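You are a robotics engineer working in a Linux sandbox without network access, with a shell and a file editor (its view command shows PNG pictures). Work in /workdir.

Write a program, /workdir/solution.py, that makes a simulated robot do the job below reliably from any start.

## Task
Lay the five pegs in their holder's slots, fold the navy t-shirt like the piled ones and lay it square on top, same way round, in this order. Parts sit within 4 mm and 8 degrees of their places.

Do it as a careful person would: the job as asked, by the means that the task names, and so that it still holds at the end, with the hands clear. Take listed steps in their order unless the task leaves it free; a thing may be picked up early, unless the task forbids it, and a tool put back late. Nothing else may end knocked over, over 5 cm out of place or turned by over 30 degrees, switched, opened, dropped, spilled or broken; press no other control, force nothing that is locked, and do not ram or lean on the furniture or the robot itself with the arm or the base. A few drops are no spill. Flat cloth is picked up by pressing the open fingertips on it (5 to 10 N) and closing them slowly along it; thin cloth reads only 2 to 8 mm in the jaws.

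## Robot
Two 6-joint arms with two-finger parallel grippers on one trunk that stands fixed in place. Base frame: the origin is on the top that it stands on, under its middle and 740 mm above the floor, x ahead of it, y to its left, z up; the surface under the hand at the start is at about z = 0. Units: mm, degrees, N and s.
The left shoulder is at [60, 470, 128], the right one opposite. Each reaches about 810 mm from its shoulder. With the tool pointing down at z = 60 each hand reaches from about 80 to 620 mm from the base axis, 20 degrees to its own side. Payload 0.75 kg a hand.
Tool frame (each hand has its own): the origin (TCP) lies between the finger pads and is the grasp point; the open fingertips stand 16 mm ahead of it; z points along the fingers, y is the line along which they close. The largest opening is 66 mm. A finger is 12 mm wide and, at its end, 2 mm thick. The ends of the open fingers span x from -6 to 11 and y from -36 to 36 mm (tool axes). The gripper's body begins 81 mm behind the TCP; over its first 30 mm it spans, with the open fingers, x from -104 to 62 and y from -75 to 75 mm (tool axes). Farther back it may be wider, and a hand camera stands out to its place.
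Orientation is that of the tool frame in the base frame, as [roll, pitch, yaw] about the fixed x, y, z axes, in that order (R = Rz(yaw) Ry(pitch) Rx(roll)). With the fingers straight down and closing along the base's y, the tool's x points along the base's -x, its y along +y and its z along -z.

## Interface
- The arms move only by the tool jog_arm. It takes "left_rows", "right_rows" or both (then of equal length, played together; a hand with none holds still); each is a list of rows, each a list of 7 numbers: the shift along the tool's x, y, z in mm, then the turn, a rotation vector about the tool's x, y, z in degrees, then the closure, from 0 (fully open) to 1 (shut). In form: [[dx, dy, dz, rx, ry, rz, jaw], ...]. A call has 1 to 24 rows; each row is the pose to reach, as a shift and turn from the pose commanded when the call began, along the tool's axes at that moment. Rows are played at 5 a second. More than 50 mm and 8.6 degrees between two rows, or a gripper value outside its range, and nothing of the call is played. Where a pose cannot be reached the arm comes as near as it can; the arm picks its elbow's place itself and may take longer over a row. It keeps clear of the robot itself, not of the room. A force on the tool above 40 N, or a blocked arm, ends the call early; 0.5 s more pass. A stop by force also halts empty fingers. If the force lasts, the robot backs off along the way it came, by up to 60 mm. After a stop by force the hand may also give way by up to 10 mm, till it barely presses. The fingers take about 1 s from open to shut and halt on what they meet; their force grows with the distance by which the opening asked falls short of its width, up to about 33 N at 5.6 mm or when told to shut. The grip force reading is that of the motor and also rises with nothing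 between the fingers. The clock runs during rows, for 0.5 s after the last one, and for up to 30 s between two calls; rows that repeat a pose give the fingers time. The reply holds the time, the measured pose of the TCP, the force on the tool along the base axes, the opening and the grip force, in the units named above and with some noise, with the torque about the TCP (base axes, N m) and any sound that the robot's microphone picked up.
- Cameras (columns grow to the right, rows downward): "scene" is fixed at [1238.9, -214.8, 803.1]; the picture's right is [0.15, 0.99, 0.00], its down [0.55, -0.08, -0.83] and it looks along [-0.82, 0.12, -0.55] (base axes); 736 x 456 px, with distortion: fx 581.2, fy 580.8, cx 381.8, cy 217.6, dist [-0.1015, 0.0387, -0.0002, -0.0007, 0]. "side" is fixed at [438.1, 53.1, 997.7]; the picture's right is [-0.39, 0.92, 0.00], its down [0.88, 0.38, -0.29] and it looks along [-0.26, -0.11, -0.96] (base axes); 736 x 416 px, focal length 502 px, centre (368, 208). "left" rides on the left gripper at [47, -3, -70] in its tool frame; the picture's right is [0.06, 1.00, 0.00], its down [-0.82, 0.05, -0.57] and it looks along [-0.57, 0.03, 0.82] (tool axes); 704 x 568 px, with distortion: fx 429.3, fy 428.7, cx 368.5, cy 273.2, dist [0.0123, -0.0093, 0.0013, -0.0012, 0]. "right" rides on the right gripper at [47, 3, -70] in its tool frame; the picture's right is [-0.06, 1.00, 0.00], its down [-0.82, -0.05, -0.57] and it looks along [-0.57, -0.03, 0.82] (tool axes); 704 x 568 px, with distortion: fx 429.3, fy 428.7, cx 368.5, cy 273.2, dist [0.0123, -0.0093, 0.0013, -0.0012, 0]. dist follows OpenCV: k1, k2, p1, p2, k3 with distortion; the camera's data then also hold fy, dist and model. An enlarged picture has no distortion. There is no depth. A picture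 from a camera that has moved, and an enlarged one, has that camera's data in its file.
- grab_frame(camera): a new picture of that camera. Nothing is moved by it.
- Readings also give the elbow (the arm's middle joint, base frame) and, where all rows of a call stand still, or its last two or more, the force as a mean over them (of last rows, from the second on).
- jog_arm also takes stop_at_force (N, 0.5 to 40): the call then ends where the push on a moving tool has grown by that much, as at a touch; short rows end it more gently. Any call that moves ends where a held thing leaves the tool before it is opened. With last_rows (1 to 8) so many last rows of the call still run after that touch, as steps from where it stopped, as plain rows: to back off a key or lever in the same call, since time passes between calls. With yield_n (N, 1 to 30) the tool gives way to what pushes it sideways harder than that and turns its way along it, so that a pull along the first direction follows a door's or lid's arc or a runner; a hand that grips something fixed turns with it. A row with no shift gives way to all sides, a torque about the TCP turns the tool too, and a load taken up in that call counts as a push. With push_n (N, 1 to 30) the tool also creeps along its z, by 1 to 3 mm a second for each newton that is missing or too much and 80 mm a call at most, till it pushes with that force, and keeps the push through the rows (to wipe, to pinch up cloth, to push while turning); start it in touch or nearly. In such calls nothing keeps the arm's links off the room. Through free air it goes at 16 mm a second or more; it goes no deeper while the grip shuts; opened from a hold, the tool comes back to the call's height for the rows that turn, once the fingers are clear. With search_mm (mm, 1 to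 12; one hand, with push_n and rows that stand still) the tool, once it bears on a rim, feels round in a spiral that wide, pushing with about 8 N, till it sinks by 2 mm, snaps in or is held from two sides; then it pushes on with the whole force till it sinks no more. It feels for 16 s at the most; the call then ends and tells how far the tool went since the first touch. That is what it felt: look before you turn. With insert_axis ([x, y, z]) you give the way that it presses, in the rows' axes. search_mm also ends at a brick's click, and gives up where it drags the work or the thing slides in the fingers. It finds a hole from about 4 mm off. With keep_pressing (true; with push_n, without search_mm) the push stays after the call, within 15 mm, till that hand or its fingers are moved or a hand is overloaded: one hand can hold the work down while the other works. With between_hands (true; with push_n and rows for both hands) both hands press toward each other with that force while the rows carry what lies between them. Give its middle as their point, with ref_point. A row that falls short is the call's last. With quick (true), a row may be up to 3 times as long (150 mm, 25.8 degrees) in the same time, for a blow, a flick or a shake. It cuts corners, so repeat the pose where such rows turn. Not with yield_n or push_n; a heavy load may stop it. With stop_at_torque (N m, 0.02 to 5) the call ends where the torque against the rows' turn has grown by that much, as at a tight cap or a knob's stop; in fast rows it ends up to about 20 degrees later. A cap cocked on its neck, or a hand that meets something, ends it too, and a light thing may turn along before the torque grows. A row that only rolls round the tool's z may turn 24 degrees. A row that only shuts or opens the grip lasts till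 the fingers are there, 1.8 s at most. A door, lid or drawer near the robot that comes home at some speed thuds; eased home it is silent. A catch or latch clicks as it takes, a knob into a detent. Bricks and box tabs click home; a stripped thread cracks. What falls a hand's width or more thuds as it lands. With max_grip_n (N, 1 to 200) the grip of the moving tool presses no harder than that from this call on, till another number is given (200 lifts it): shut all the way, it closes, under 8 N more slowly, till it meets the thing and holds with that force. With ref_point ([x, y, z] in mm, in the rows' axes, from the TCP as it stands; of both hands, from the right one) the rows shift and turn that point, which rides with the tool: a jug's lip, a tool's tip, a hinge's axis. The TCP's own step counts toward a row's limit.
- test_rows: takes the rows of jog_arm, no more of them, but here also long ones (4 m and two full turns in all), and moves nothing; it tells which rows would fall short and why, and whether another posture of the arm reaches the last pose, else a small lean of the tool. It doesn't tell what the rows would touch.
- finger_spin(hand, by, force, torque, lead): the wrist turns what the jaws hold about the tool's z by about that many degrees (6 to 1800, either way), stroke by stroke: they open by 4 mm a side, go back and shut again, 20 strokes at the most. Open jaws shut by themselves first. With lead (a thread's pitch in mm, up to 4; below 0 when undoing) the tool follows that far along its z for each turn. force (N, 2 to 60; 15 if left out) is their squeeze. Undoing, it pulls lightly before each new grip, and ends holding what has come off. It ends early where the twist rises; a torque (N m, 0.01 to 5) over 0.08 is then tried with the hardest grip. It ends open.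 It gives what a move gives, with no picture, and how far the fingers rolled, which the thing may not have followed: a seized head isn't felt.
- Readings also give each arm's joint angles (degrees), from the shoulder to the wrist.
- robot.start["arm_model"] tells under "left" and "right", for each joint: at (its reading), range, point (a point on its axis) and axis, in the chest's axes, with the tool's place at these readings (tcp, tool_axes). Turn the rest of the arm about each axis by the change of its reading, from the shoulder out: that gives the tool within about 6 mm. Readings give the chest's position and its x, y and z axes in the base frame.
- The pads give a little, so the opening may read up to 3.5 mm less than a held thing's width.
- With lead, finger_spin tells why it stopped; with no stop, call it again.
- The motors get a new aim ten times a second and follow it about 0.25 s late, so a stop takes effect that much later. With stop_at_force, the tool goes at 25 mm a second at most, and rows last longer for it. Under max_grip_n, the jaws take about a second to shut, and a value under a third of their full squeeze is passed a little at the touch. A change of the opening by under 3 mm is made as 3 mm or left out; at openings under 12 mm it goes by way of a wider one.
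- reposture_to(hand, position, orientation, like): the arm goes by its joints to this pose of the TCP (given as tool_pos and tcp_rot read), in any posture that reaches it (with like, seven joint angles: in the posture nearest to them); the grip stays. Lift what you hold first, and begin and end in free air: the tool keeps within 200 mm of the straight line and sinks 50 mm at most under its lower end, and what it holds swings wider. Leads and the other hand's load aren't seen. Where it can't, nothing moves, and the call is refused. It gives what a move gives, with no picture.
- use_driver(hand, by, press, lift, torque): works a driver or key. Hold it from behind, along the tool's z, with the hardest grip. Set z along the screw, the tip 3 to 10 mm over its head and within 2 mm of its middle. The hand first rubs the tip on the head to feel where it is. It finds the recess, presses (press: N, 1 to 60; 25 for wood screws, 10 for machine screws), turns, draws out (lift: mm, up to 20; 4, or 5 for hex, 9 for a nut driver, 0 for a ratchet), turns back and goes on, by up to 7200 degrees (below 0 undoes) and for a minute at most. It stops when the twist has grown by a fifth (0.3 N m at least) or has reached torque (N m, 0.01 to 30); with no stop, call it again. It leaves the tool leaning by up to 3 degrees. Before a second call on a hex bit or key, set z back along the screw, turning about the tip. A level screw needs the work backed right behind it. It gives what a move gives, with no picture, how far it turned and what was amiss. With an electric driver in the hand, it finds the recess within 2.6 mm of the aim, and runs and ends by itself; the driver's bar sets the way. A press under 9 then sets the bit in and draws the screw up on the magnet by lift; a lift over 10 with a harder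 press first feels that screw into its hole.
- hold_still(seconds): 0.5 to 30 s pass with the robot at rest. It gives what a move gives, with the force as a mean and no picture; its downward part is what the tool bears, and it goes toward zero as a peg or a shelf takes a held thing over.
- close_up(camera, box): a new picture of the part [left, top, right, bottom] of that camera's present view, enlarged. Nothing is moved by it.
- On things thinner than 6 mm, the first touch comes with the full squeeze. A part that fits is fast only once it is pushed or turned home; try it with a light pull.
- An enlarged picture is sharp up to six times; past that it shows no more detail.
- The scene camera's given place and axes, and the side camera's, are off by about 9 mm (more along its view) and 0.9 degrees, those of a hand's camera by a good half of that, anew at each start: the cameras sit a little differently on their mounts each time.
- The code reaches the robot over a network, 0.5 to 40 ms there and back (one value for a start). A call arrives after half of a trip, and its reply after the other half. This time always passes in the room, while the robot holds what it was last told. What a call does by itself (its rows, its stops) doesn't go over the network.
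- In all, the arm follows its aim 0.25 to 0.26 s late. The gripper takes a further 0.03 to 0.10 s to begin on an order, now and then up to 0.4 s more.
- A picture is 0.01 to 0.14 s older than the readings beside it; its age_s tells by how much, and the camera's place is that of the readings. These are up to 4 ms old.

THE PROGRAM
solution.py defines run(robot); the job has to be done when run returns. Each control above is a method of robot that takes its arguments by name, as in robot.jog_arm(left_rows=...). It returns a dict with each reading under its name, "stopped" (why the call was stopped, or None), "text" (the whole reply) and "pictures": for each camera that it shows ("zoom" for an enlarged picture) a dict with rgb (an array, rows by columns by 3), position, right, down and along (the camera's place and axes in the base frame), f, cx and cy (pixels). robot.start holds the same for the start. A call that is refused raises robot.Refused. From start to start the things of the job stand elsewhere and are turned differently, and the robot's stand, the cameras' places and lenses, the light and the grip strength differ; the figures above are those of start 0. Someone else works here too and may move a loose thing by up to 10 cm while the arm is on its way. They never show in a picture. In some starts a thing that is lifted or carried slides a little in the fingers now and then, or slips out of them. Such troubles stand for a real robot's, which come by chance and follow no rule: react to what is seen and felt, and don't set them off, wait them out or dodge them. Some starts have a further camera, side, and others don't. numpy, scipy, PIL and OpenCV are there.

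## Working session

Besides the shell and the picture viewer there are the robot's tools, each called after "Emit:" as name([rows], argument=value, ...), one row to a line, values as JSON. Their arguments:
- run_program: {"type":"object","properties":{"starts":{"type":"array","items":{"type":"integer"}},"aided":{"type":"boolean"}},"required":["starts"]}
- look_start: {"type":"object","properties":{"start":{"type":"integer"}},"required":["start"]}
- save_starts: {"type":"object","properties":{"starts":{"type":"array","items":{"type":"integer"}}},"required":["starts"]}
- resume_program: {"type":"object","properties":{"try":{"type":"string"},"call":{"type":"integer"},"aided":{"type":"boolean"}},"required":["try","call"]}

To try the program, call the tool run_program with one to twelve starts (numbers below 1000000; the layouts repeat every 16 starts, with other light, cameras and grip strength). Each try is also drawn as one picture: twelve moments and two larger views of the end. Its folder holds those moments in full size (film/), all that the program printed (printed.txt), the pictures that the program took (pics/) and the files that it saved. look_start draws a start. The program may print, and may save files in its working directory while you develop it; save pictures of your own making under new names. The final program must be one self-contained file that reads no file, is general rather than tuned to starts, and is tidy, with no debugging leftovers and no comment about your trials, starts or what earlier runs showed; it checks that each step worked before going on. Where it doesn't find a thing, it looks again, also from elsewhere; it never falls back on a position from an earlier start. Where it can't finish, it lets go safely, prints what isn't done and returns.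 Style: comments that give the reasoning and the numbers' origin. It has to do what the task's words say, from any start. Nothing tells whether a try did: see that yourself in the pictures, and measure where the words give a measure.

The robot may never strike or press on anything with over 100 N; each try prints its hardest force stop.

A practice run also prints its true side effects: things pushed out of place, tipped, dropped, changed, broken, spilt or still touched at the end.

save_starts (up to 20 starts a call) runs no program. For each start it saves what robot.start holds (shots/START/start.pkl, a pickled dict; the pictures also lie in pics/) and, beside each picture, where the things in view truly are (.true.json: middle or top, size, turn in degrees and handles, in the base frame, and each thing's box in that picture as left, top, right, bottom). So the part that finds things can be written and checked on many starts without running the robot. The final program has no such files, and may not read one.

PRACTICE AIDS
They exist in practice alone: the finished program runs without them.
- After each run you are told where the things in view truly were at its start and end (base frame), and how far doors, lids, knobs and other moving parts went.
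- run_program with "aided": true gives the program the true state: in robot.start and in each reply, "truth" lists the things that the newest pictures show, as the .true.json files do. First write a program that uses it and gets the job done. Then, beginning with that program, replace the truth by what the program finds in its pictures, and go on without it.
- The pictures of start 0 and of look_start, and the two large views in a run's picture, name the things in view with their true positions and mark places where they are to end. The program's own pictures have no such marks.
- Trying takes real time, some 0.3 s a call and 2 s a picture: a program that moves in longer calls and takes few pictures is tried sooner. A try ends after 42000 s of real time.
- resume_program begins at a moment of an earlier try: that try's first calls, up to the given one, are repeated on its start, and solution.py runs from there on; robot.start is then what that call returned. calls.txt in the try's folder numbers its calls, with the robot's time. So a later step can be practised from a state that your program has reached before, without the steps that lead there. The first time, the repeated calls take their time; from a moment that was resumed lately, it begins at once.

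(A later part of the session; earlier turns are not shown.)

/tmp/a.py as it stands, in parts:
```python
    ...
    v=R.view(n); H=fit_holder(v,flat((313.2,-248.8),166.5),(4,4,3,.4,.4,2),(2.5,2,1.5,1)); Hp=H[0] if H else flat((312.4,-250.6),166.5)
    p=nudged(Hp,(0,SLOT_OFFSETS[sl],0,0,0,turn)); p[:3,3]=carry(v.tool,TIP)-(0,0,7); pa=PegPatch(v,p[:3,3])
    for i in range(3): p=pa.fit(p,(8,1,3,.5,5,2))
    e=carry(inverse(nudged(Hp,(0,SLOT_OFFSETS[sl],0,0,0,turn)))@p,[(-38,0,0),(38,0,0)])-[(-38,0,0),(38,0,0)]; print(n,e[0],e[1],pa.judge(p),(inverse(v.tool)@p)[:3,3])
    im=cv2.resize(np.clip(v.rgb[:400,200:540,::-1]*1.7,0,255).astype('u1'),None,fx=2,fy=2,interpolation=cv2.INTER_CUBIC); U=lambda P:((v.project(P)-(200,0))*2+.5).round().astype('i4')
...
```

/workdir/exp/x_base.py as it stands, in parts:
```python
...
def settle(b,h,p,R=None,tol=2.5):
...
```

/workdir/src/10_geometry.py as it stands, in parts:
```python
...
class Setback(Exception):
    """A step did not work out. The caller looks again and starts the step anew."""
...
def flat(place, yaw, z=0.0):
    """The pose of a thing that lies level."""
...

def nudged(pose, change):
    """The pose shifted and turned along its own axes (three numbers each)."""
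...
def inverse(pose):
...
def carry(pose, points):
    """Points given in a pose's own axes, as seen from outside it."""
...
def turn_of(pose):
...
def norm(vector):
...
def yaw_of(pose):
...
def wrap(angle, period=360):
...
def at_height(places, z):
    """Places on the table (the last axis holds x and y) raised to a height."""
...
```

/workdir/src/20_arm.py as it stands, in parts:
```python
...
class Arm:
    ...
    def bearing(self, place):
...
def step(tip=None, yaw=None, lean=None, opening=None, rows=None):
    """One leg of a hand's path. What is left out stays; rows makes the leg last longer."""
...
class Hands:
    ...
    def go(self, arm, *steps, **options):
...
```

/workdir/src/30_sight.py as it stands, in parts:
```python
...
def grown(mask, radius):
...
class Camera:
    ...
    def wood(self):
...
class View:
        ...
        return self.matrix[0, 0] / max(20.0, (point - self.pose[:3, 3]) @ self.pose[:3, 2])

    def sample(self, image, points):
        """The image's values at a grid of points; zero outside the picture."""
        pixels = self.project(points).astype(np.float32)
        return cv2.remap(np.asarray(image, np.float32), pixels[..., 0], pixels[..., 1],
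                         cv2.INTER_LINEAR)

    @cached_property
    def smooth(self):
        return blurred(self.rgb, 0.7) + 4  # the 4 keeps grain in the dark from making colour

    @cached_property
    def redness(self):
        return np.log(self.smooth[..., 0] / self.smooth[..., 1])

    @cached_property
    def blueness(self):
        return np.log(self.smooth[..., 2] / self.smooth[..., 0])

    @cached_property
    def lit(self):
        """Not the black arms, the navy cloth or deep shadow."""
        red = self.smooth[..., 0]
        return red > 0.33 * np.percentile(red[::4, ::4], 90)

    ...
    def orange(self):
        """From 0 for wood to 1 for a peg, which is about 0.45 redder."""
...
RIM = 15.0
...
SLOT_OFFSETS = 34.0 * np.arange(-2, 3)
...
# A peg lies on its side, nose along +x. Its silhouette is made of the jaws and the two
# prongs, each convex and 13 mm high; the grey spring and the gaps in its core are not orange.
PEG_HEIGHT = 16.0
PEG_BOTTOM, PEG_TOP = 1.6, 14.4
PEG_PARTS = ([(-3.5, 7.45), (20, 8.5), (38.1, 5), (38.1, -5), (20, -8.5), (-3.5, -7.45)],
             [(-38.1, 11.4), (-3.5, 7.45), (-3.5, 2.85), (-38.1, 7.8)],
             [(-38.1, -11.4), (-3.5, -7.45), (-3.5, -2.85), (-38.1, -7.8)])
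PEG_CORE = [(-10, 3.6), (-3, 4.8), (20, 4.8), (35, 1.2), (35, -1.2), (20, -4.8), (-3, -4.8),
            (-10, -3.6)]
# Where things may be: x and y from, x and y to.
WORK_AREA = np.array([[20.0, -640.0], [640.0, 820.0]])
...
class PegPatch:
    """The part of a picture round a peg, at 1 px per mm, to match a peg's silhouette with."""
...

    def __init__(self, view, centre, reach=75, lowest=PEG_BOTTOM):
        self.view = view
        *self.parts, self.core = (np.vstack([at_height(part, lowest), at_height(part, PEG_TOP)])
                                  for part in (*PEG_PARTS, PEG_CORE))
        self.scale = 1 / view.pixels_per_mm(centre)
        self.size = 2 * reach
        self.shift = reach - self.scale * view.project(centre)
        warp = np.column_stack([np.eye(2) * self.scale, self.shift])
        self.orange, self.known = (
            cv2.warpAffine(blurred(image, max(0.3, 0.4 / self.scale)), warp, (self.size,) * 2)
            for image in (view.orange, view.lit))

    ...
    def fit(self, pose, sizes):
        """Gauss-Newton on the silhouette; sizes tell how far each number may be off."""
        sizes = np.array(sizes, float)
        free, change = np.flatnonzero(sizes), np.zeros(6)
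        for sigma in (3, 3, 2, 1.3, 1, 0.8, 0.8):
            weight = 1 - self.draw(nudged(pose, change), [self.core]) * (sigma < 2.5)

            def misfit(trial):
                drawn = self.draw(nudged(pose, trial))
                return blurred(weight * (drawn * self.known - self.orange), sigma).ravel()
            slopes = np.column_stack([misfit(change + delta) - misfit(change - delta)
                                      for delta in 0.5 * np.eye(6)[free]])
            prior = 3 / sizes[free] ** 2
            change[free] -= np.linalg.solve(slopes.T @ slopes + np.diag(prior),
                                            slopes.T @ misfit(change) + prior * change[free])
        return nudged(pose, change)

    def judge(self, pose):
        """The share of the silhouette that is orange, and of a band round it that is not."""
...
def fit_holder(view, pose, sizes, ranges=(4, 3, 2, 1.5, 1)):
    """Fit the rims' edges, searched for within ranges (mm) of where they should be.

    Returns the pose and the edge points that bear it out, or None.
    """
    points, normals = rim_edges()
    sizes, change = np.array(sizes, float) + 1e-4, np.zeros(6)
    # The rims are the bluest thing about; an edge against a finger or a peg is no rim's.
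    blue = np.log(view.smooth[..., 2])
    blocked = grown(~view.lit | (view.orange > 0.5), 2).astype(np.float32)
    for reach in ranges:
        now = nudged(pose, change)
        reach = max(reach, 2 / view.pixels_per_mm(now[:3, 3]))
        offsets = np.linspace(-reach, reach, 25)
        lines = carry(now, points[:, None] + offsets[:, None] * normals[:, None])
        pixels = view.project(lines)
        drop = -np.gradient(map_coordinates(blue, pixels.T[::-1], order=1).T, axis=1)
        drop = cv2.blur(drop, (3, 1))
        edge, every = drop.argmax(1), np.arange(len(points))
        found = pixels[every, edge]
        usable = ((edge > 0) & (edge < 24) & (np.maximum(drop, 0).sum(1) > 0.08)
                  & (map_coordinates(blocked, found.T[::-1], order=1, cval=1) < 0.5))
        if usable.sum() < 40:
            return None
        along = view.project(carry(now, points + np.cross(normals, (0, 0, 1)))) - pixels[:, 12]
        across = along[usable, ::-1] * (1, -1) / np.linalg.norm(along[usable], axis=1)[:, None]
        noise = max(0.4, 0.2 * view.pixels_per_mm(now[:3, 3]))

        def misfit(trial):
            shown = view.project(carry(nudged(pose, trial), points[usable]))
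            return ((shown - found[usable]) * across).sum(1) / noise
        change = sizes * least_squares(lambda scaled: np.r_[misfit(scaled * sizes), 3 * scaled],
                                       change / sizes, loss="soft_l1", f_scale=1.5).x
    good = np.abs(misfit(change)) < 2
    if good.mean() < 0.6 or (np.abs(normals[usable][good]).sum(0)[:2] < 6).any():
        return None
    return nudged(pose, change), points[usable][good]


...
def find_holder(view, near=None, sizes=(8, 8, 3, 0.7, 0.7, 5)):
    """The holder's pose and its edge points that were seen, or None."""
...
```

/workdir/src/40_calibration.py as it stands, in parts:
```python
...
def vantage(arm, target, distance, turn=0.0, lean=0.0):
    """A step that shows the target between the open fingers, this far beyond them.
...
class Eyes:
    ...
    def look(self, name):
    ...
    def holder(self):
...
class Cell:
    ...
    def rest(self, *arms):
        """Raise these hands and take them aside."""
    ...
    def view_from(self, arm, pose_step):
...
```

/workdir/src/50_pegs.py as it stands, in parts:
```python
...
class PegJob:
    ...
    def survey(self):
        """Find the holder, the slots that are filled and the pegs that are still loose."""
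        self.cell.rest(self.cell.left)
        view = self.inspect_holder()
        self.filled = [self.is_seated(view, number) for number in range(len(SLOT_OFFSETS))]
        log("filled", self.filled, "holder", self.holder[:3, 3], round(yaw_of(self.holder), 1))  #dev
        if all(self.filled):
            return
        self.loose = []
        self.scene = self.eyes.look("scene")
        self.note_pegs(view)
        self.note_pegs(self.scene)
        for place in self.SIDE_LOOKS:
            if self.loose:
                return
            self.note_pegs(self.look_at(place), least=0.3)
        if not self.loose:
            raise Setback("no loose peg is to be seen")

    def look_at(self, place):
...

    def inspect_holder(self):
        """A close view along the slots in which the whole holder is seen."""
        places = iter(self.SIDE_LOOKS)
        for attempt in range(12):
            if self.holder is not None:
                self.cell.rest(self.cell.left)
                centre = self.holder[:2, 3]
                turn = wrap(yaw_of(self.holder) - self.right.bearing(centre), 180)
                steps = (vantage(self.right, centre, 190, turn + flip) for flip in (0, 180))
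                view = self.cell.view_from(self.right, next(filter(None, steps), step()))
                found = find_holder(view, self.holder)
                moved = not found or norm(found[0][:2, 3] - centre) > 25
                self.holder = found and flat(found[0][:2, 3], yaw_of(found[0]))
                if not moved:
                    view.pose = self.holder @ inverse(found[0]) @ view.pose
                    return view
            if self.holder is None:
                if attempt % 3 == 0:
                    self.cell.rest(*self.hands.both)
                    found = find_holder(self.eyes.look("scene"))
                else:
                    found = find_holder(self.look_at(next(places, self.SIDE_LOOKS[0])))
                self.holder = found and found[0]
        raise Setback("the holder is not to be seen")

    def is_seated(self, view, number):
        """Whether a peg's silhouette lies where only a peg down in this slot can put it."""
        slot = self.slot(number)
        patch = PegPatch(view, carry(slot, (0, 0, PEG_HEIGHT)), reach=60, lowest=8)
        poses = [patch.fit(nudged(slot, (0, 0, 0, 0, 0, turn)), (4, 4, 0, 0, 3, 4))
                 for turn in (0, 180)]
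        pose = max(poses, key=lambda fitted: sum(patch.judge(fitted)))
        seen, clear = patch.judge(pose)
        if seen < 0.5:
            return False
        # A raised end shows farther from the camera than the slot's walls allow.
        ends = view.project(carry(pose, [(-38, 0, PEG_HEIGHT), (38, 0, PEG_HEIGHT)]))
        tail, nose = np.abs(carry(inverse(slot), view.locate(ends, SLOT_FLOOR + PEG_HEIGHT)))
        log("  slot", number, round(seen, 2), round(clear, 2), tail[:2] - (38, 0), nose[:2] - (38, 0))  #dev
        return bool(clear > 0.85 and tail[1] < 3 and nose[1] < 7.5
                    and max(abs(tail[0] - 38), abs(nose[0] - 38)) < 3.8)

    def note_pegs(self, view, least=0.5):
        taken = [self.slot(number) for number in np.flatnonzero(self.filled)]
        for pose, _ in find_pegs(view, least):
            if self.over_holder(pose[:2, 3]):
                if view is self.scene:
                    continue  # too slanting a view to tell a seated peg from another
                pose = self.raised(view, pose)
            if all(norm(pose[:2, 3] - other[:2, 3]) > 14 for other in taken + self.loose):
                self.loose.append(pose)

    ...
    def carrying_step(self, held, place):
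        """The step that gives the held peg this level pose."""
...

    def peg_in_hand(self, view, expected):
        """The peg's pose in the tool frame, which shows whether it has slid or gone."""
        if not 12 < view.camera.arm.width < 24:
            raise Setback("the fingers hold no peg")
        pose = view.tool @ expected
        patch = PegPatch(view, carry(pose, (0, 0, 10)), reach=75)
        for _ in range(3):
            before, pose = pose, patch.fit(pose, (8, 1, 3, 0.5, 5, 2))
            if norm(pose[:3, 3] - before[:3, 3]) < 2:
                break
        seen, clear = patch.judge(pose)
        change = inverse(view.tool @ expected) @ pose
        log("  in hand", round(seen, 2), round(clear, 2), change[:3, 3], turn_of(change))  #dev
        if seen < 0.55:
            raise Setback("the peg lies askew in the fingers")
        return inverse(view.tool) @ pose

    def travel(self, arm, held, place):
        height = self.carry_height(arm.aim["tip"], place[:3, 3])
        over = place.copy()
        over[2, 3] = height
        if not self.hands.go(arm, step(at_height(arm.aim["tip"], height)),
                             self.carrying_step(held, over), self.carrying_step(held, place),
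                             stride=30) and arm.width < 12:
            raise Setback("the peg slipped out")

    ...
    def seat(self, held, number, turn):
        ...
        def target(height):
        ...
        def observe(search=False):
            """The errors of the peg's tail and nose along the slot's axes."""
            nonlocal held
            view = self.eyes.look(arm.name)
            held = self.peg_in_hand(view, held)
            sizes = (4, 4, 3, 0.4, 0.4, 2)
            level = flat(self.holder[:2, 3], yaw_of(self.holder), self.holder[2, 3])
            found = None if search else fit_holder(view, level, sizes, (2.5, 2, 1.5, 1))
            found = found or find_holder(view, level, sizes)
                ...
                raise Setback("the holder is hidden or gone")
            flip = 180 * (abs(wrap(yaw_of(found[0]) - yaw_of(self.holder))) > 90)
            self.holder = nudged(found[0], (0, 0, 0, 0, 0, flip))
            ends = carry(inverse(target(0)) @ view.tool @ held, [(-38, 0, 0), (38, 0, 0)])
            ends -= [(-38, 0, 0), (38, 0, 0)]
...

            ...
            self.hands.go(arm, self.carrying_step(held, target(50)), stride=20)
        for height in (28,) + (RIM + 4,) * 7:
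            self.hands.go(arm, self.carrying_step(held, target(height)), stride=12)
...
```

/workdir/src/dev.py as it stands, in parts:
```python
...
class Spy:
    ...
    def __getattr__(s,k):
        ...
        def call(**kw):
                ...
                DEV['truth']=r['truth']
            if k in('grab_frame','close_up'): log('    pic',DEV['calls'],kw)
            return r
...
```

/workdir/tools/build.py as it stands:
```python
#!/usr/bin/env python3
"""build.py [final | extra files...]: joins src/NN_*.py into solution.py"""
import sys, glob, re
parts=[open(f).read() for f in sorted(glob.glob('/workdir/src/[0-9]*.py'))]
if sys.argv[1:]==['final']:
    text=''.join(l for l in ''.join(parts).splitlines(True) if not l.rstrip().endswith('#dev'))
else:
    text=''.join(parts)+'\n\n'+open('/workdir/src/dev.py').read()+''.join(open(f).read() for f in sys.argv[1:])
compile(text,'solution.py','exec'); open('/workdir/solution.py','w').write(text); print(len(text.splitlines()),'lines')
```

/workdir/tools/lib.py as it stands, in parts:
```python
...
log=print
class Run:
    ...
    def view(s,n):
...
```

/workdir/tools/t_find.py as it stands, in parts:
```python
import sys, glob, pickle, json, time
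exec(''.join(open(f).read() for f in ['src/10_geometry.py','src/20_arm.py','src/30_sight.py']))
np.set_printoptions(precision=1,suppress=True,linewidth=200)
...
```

View /workdir/v/a.png

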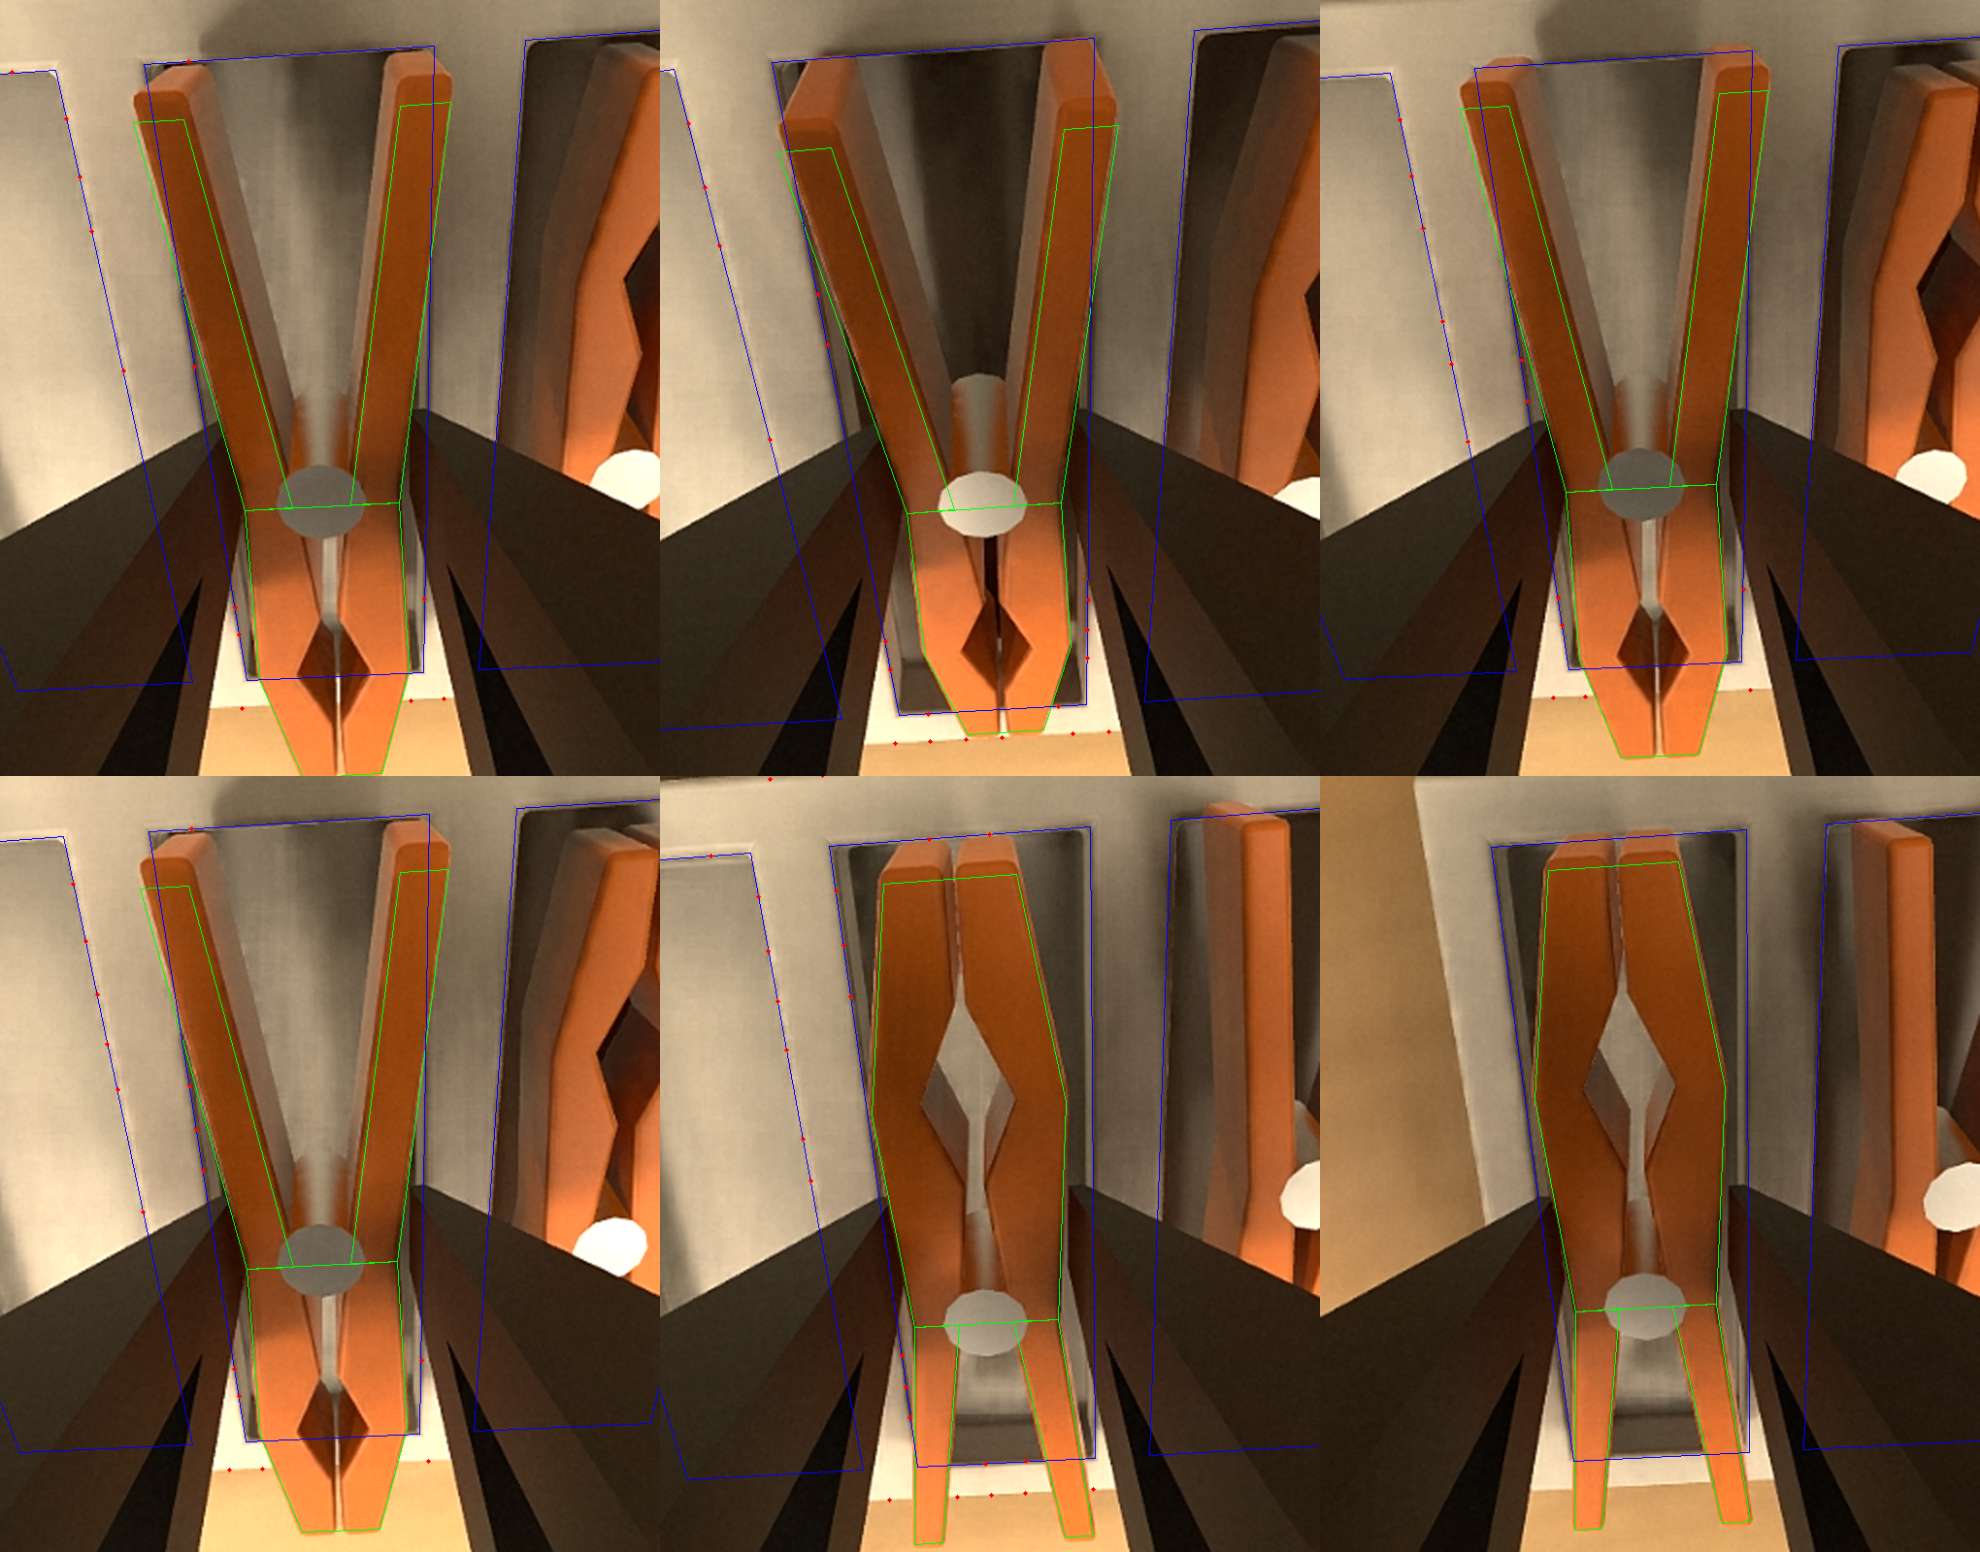

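```bash
cd /workdir; python3 - <<'E'
s=open('src/30_sight.py').read()
s=s.replace('''PEG_CORE = [(-10, 3.6), (-3, 4.8), (20, 4.8), (35, 1.2), (35, -1.2), (20, -4.8), (-3, -4.8),
            (-10, -3.6)]
''','''PEG_CORE = ([(-35, 8.3), (-3.5, 5), (-3.5, -5), (-35, -8.3)],
            [(-3.5, 5), (20, 5.8), (35, 2.6), (35, -2.6), (20, -5.8), (-3.5, -5)])
''')
s=s.replace("the grey spring and the gaps in its core are not orange.","its core holds the grey spring, gaps and pale faces.")
s=s.replace('''reach=75, lowest=PEG_BOTTOM):
        self.view = view
        *self.parts, self.core = (np.vstack([at_height(part, lowest), at_height(part, PEG_TOP)])
                                  for part in (*PEG_PARTS, PEG_CORE))
''','''reach=75, lowest=PEG_BOTTOM, pale=False):
        self.view = view
        self.parts, self.core = ([np.vstack([at_height(part, lowest), at_height(part, PEG_TOP)])
                                  for part in parts] for parts in (PEG_PARTS, PEG_CORE))
''')
s=s.replace("for image in (view.orange, view.lit))","for image in (view.pale_orange if pale else view.orange, view.lit))")
s=s.replace("[self.core])","self.core)")
s=s.replace("return red > 0.33 * np","return red > 0.26 * np")
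s=s.replace('''    @cached_property
    def grey(self):''','''    @cached_property
    def pale_orange(self):
        """The same for a peg off the wood, whose faces pale where they mirror the holder."""
        return np.clip((self.redness - self.camera.wood[0] - 0.04) / 0.15, 0, 1) * self.lit

    @cached_property
    def grey(self):''')
s=s.replace('''    # The rims are the bluest thing about; an edge against a finger or a peg is no rim's.
    blue = np.log(view.smooth[..., 2])
    blocked = grown(~view.lit | (view.orange > 0.5), 2).astype(np.float32)
''','''    # The rims are the bluest thing about; an edge against a peg is no rim's.
    blue = np.log(view.smooth[..., 2])
    blocked = grown(view.pale_orange > 0.7, 2).astype(np.float32)
''')
s=s.replace('''                  & (map_coordinates(blocked, found.T[::-1], order=1, cval=1) < 0.5))''','''                  & (map_coordinates(blocked, found.T[::-1], order=1, cval=1) < 0.5)
                  & (view.sample(view.grey, lines[:, :1])[:, 0] > 0.5))''')
s=s.replace("if usable.sum() < 40:","if usable.sum() < 25:").replace("[:2] < 6).any()","[:2] < 4).any()")
open('src/30_sight.py','w').write(s)
s=open('/tmp/a.py').read()
s=s.replace("pa=PegPatch(v,p[:3,3])","pa=PegPatch(v,p[:3,3],pale=True)").replace("(inverse(v.tool)@p)[:3,3])","(inverse(v.tool)@p)[:3,3],'pitch',np.degrees((inverse(v.tool)@p)[0,2]).round(1),H and len(H[1]),Hp[:3,3])")
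open('/tmp/a.py','w').write(s)
E
python3 /tmp/a.py
```

```text
159 [-1.8  0.7 19.3] [-1.9  0.7 21.2] (0.7947883009910583, 0.9532742016017437) [ 1.6 -0.3 20.4] pitch 0.1 65 [ 313.3 -248.7    0.2]
163 [-2.2  1.1 16.5] [-2.8  1.7  7.4] (0.8029155135154724, 0.9234753549098969) [ 3.7 -0.3 20.6] pitch -8.6 63 [ 313.1 -248.7   -0.2]
103 [-3.   0.5 20.7] [-3.   0.7 21.4] (0.7962884902954102, 0.9510171450674534) [ 1.9 -0.3 23. ] pitch -0.3 87 [ 313.1 -249.     0. ]
107 [-1.9  0.7 20.3] [-1.9  0.7 21.1] (0.7952570915222168, 0.9491678811609745) [ 1.9 -0.4 23. ] pitch -0.3 93 [ 312.9 -248.8    0.1]
135 [ 1.7  0.4 18.5] [ 1.3  0.3 26.1] (0.8323296904563904, 0.9558167606592178) [ 1.1 -0.3 22. ] pitch 0.2 70 [ 313.  -248.6    0.2]
204 [ 2.4 -0.4 18.9] [ 2.  -0.2 26.4] (0.8356159925460815, 0.9338716715574265) [ 1.5 -0.3 24.3] pitch 0.6 49 [ 312.5 -250.7    0.2]
```

View /workdir/v/a.png

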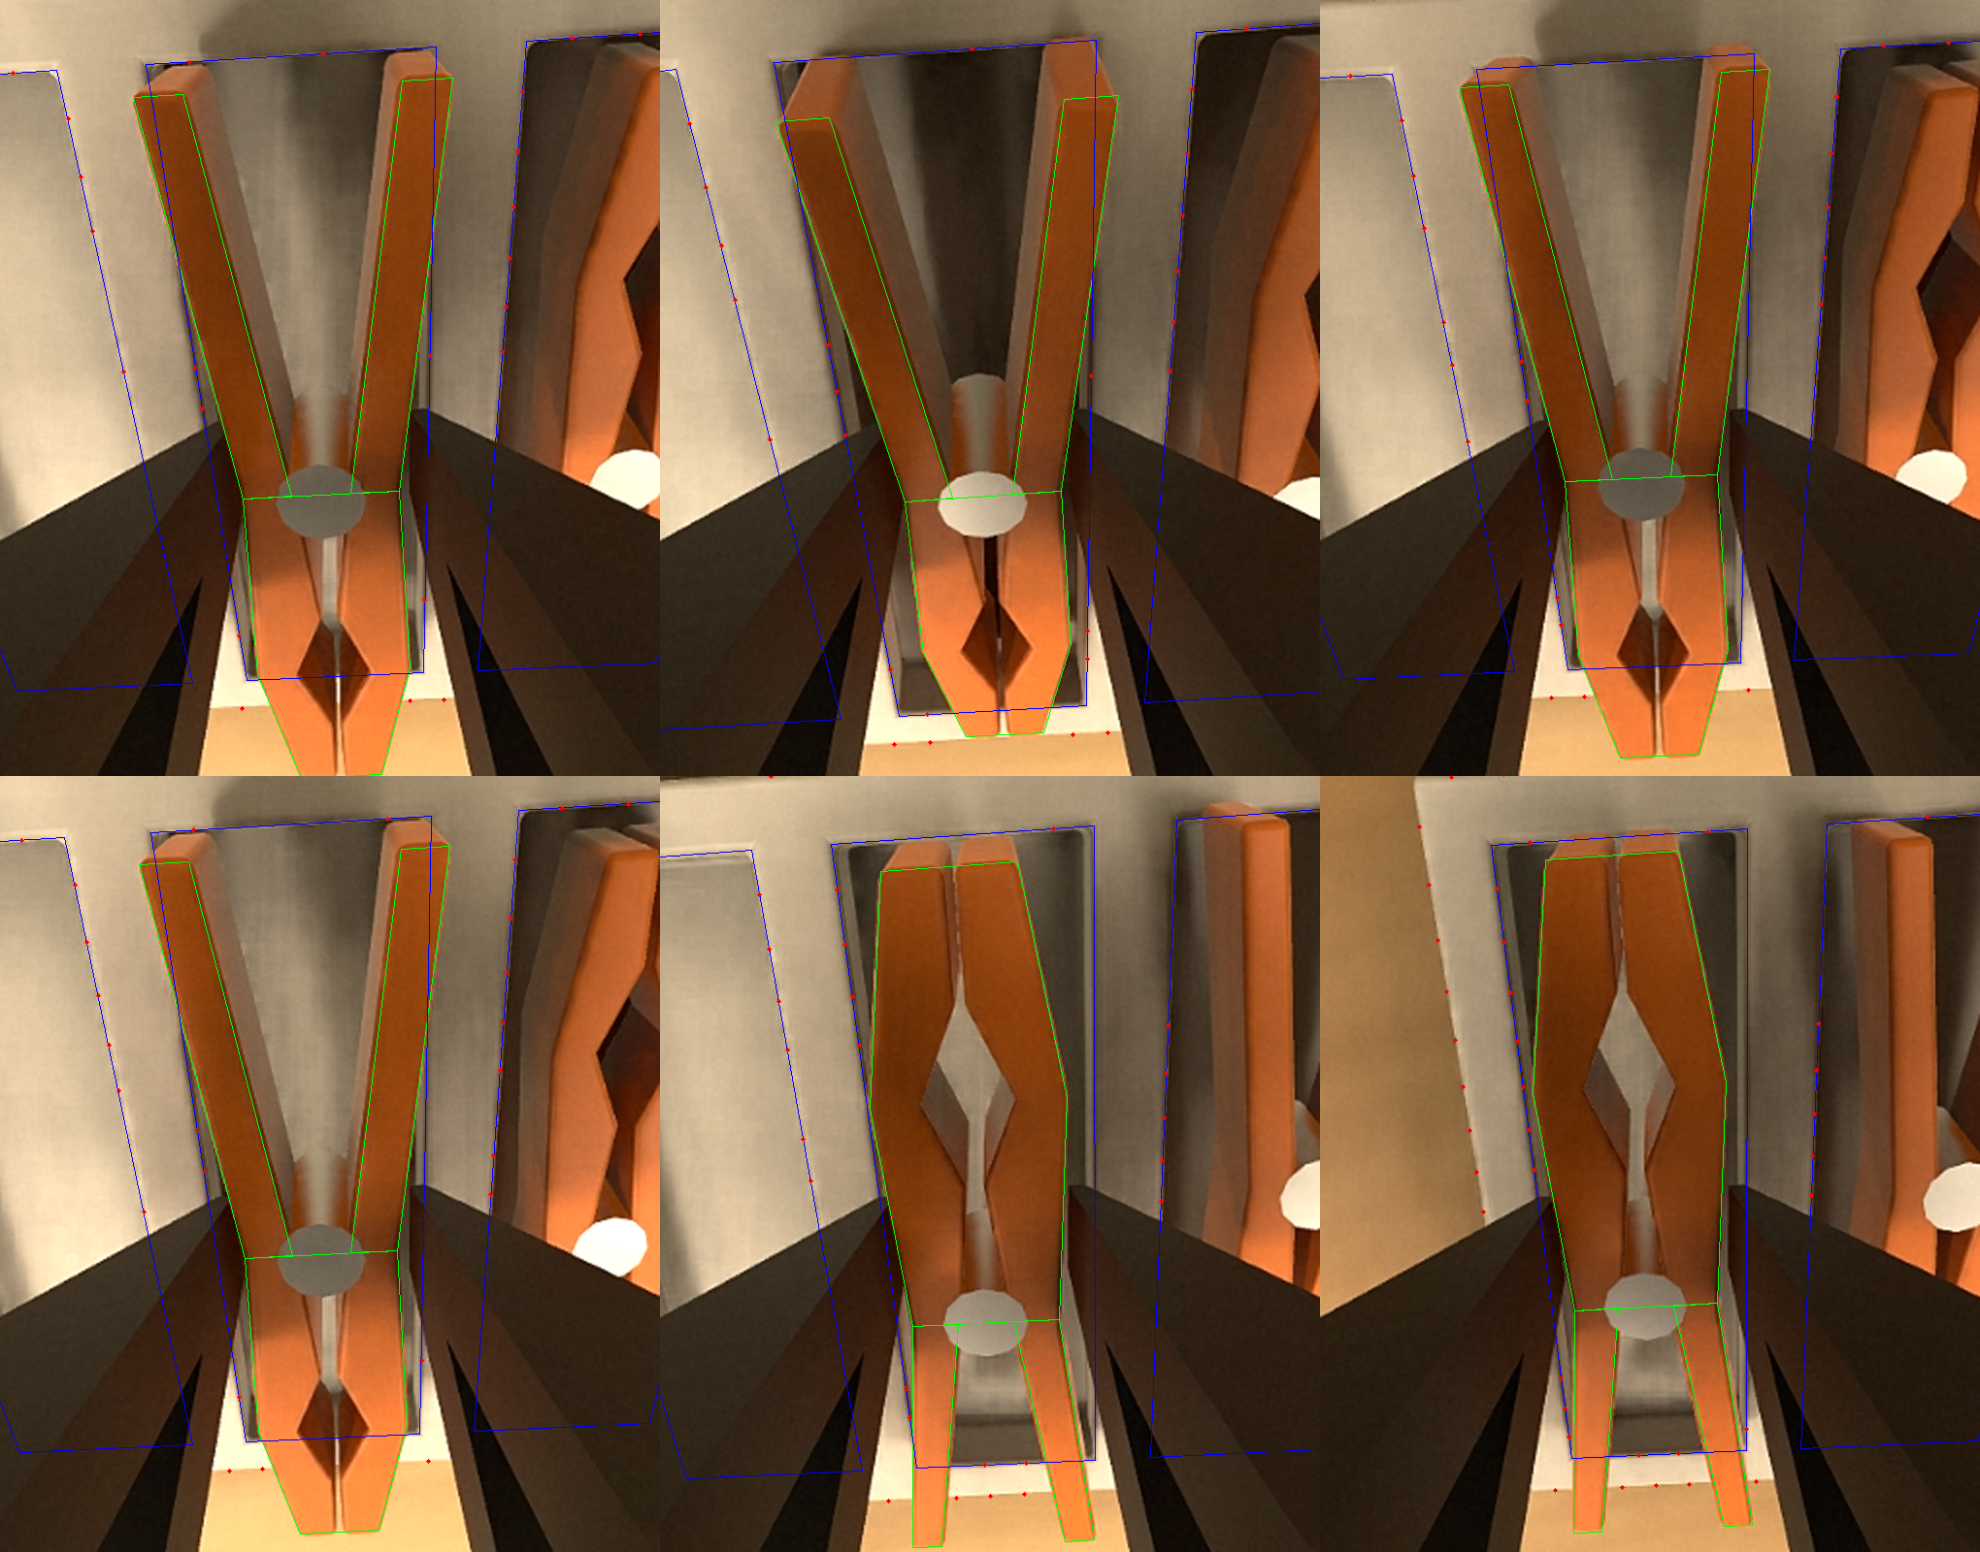

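```bash
cd /workdir; python3 - <<'E'
s=open('src/50_pegs.py').read()
a=s.index("        view = self.inspect_holder()\n"); b=s.index("        log(\"filled\"")
s=s[:a]+'''        views = self.inspect_holder()
        self.filled = [self.is_seated(views, number) for number in range(len(SLOT_OFFSETS))]
'''+s[b:]
s=s.replace('''        self.note_pegs(view)
        self.note_pegs(self.scene)
''','''        for view in views + [self.scene]:
            self.note_pegs(view)
''')
a=s.index("    def inspect_holder(self):"); b=s.index("    def note_pegs(")
s=s[:a]+'''    def inspect_holder(self):
        """Two close views of the holder from different sides, each placed by the holder."""
        places = itertools.cycle(self.SIDE_LOOKS)
        for attempt in range(12):
            if self.holder is not None:
                views = self.views_of_holder()
                if views:
                    return views
            if self.holder is None:
                if attempt % 3 == 0:
                    self.cell.rest(*self.hands.both)
                    found = find_holder(self.eyes.look("scene"))
                else:
                    found = find_holder(self.look_at(next(places)))
                self.holder = found and found[0]
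        raise Setback("the holder is not to be seen")

    def views_of_holder(self):
        """The views, or None if the holder is not where it was."""
        self.cell.rest(self.cell.left)
        centre, views = self.holder[:2, 3], []
        yaws = sorted((yaw_of(self.holder) + turn for turn in range(0, 360, 90)),
                      key=lambda yaw: abs(wrap(yaw - self.right.aim["yaw"])))
        for yaw in yaws:
            pose_step = vantage(self.right, centre, 170, wrap(yaw - self.right.bearing(centre)))
            if not pose_step:
                continue
            view = self.cell.view_from(self.right, pose_step)
            found = find_holder(view, self.holder)
            if not found or norm(found[0][:2, 3] - centre) > (6 if views else 25):
                self.holder = found and self.same_way_round(found[0])
                return None
            seen = self.same_way_round(found[0])
            if not views:
                centre, self.holder = seen[:2, 3], flat(seen[:2, 3], yaw_of(seen))
            view.pose = self.holder @ inverse(seen) @ view.pose
            views.append(view)
            if len(views) == 2:
                return views
        return None

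    def same_way_round(self, pose):
        """The holder looks the same from both sides; its slots keep their numbers."""
        return nudged(pose, (0, 0, 0, 0, 0, 180 * (pose[:2, 0] @ self.holder[:2, 0] < 0)))

    def is_seated(self, views, number):
        """Whether both ends of a peg, as the two views' rays place them, are down in the slot."""
        slot = self.slot(number)
        patches = [PegPatch(view, carry(slot, (0, 0, PEG_TOP)), 55, lowest=6) for view in views]
        if any(patch.judge(slot)[0] < 0.25 for patch in patches):
            return False
        fits = [[patch.fit(nudged(slot, (0, 0, 0, 0, 0, turn)), (4, 4, 0, 0, 6, 6))
                 for patch in patches] for turn in (0, 180)]
        poses = max(fits, key=lambda pair: sum(sum(patch.judge(pose))
                                               for patch, pose in zip(patches, pair)))
        eyes = [view.pose[:3, 3] for view in views]
        ends = np.array([meeting_point(eyes, [carry(pose, (x, 0, PEG_TOP)) for pose in poses])
                         for x in (-38, 38)])
        misses = np.abs(carry(inverse(slot), ends)) - (38, 0, PEG_TOP)
        seen = min(patch.judge(pose)[0] for patch, pose in zip(patches, poses))
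        log("  slot", number, round(seen, 2), misses[0], misses[1])  #dev
        # An end on the rim is 9 mm high; the narrow nose has room to swing.
        return bool(seen > 0.5 and np.all(np.abs(misses) < [(4, 3.5, 4), (4, 8, 4)]))

'''+s[b:]
a=s.index("    def peg_in_hand("); b=s.index("    def travel(")
s=s[:a]+'''    def peg_in_hand(self, view, expected):
        """The peg's pose in the tool frame, which shows whether it has slid or gone."""
        if not 12 < view.camera.arm.width < 24:
            raise Setback("the fingers hold no peg")
        pose = view.tool @ expected
        patch = PegPatch(view, carry(pose, (0, 0, 10)), pale=True)
        for _ in range(4):
            before, pose = pose, patch.fit(pose, (8, 1, 3, 0.5, 5, 2))
            if norm(pose[:3, 3] - before[:3, 3]) < 1.5:
                break
        seen, clear = patch.judge(pose)
        change = inverse(view.tool @ expected) @ pose  #dev
        log("  in hand", round(seen, 2), round(clear, 2), change[:3, 3], turn_of(change))  #dev
        if seen < 0.5:
            raise Setback("the peg lies askew in the fingers")
        return inverse(view.tool) @ pose

'''+s[b:]
s=s.replace('''            flip = 180 * (abs(wrap(yaw_of(found[0]) - yaw_of(self.holder))) > 90)
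            self.holder = nudged(found[0], (0, 0, 0, 0, 0, flip))
''','''            self.holder = self.same_way_round(found[0])
''')
a=s.index("        for height in (28,) + (RIM")
s=s[:a]+'''        height = RIM + 12
        for _ in range(16):
            self.hands.go(arm, self.carrying_step(held, target(height)), stride=6)
            if height > RIM:
                self.hands.settle(arm, 0.7 if height < RIM + 5 else 2.0, tries=2)
            tail, nose = observe()
            if max(tail[2], nose[2]) < RIM - 3.5:
                break
            lined_up = (abs(tail[0]) < 1.1 and abs(tail[1]) < 0.8 and abs(nose[1]) < 2.5
                        and max(tail[2], nose[2]) < RIM + 5)
            # 8 mm up, the peg is nearly down and the fingertips are level with the rim.
            height = 8 if lined_up else RIM + 2
        else:
            raise Setback("the peg does not go into its slot")
        self.hands.go(arm, step(opening=arm.width + 6), step(arm.aim["tip"] + (0, 0, 30)), stride=15)


'''
open('src/50_pegs.py','w').write(s)
s=open('src/10_geometry.py').read()
s+='''def meeting_point(starts, throughs):
    """The point nearest to all the lines, each from a start through a point."""
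    ways = [(through - start) / norm(through - start) for start, through in zip(starts, throughs)]
    across = [np.eye(3) - np.outer(way, way) for way in ways]
    return np.linalg.solve(sum(across), sum(part @ start for part, start in zip(across, starts)))


'''
open('src/10_geometry.py','w').write(s)
s=open('src/dev.py').read()
s=s.replace("if k in('grab_frame','close_up'): log('    pic',DEV['calls'],kw)","if k in('grab_frame','close_up'): log('    pic',DEV['calls'],kw['camera'])")
open('src/dev.py','w').write(s)
E
tools/build.py; grep -v '^    ' runs/010_start0/log.txt | grep -A12 CAL | head -14 | cut -c1-200; tail -5 runs/010_start0/calls.txt | cut -c1-200
```

```text
1353 lines
CAL left [-0.2  0.  -0.3  0.5  1.5 -2.7 -0.  -0.   0.   0.1 -0.1  0.   0.4 -0.2  0.1  0.8 -6.5  0.2  0.1  0.4 -0. ] [0.23000000417232513, -0.6399999856948853] True
CAL right [ 1.6  0.  -0.3 -3.6  1.3 -4.2  0.   0.  -0.   0.4  0.2 -0.  -0.2  0.5 -0.5 -3.9  0.8 -0.5 -0.1 -0.2  0.3] [0.25, -0.6600000262260437] True
CAL scene [-2.5 -4.7 -4.6  0.3 -0.2 -0.6] [0.25999999046325684, -0.6899999976158142] False
CAL peg [ 208.3   53.3 -132.7] [6, 1, 1] err [-3.7 -0.7]
CAL peg [236.  -16.9  10. ] [6, 3, 1] err [-4.  -0.9]
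CAL peg [364.5 -62.4 110.9] [4, 3, 1] err [-3.5 -0.4]
CAL peg [427.   58.8 111.9] [4, 2, 1] err [-3.  -0.2]
CAL peg [ 435.5 -167.1 -122.2] [5, 4, 1] err [-2.5 -0.1]
CAL holder [ 322.3 -343.1    3.3] [2, 4, 1] err [-2.7 -1.1]
filled [False, False, False, False, False] holder [ 321.7 -343.3    0. ] 3.3
peg [ 435.4 -167.4    0. ] -123 right (1.4506566120755664, 56.89537676059979, 0, 0)
  sighted [ 433.6 -168.4    0. ] -122.2 ('err', array([-4.4, -1.4]), -0.2)
  in hand 0.8 1.0 [-0.6  0.1 -1.3] [-0.  3.  0.]
  in hand 0.77 1.0 [-0.3  0.  -1. ] [-0.   0.5 -0. ]
244 328.1 s jog_arm
245 329.5 s jog_arm
246 331.2 s jog_arm
247 331.2 s grab_frame
248 333.6 s jog_arm
```

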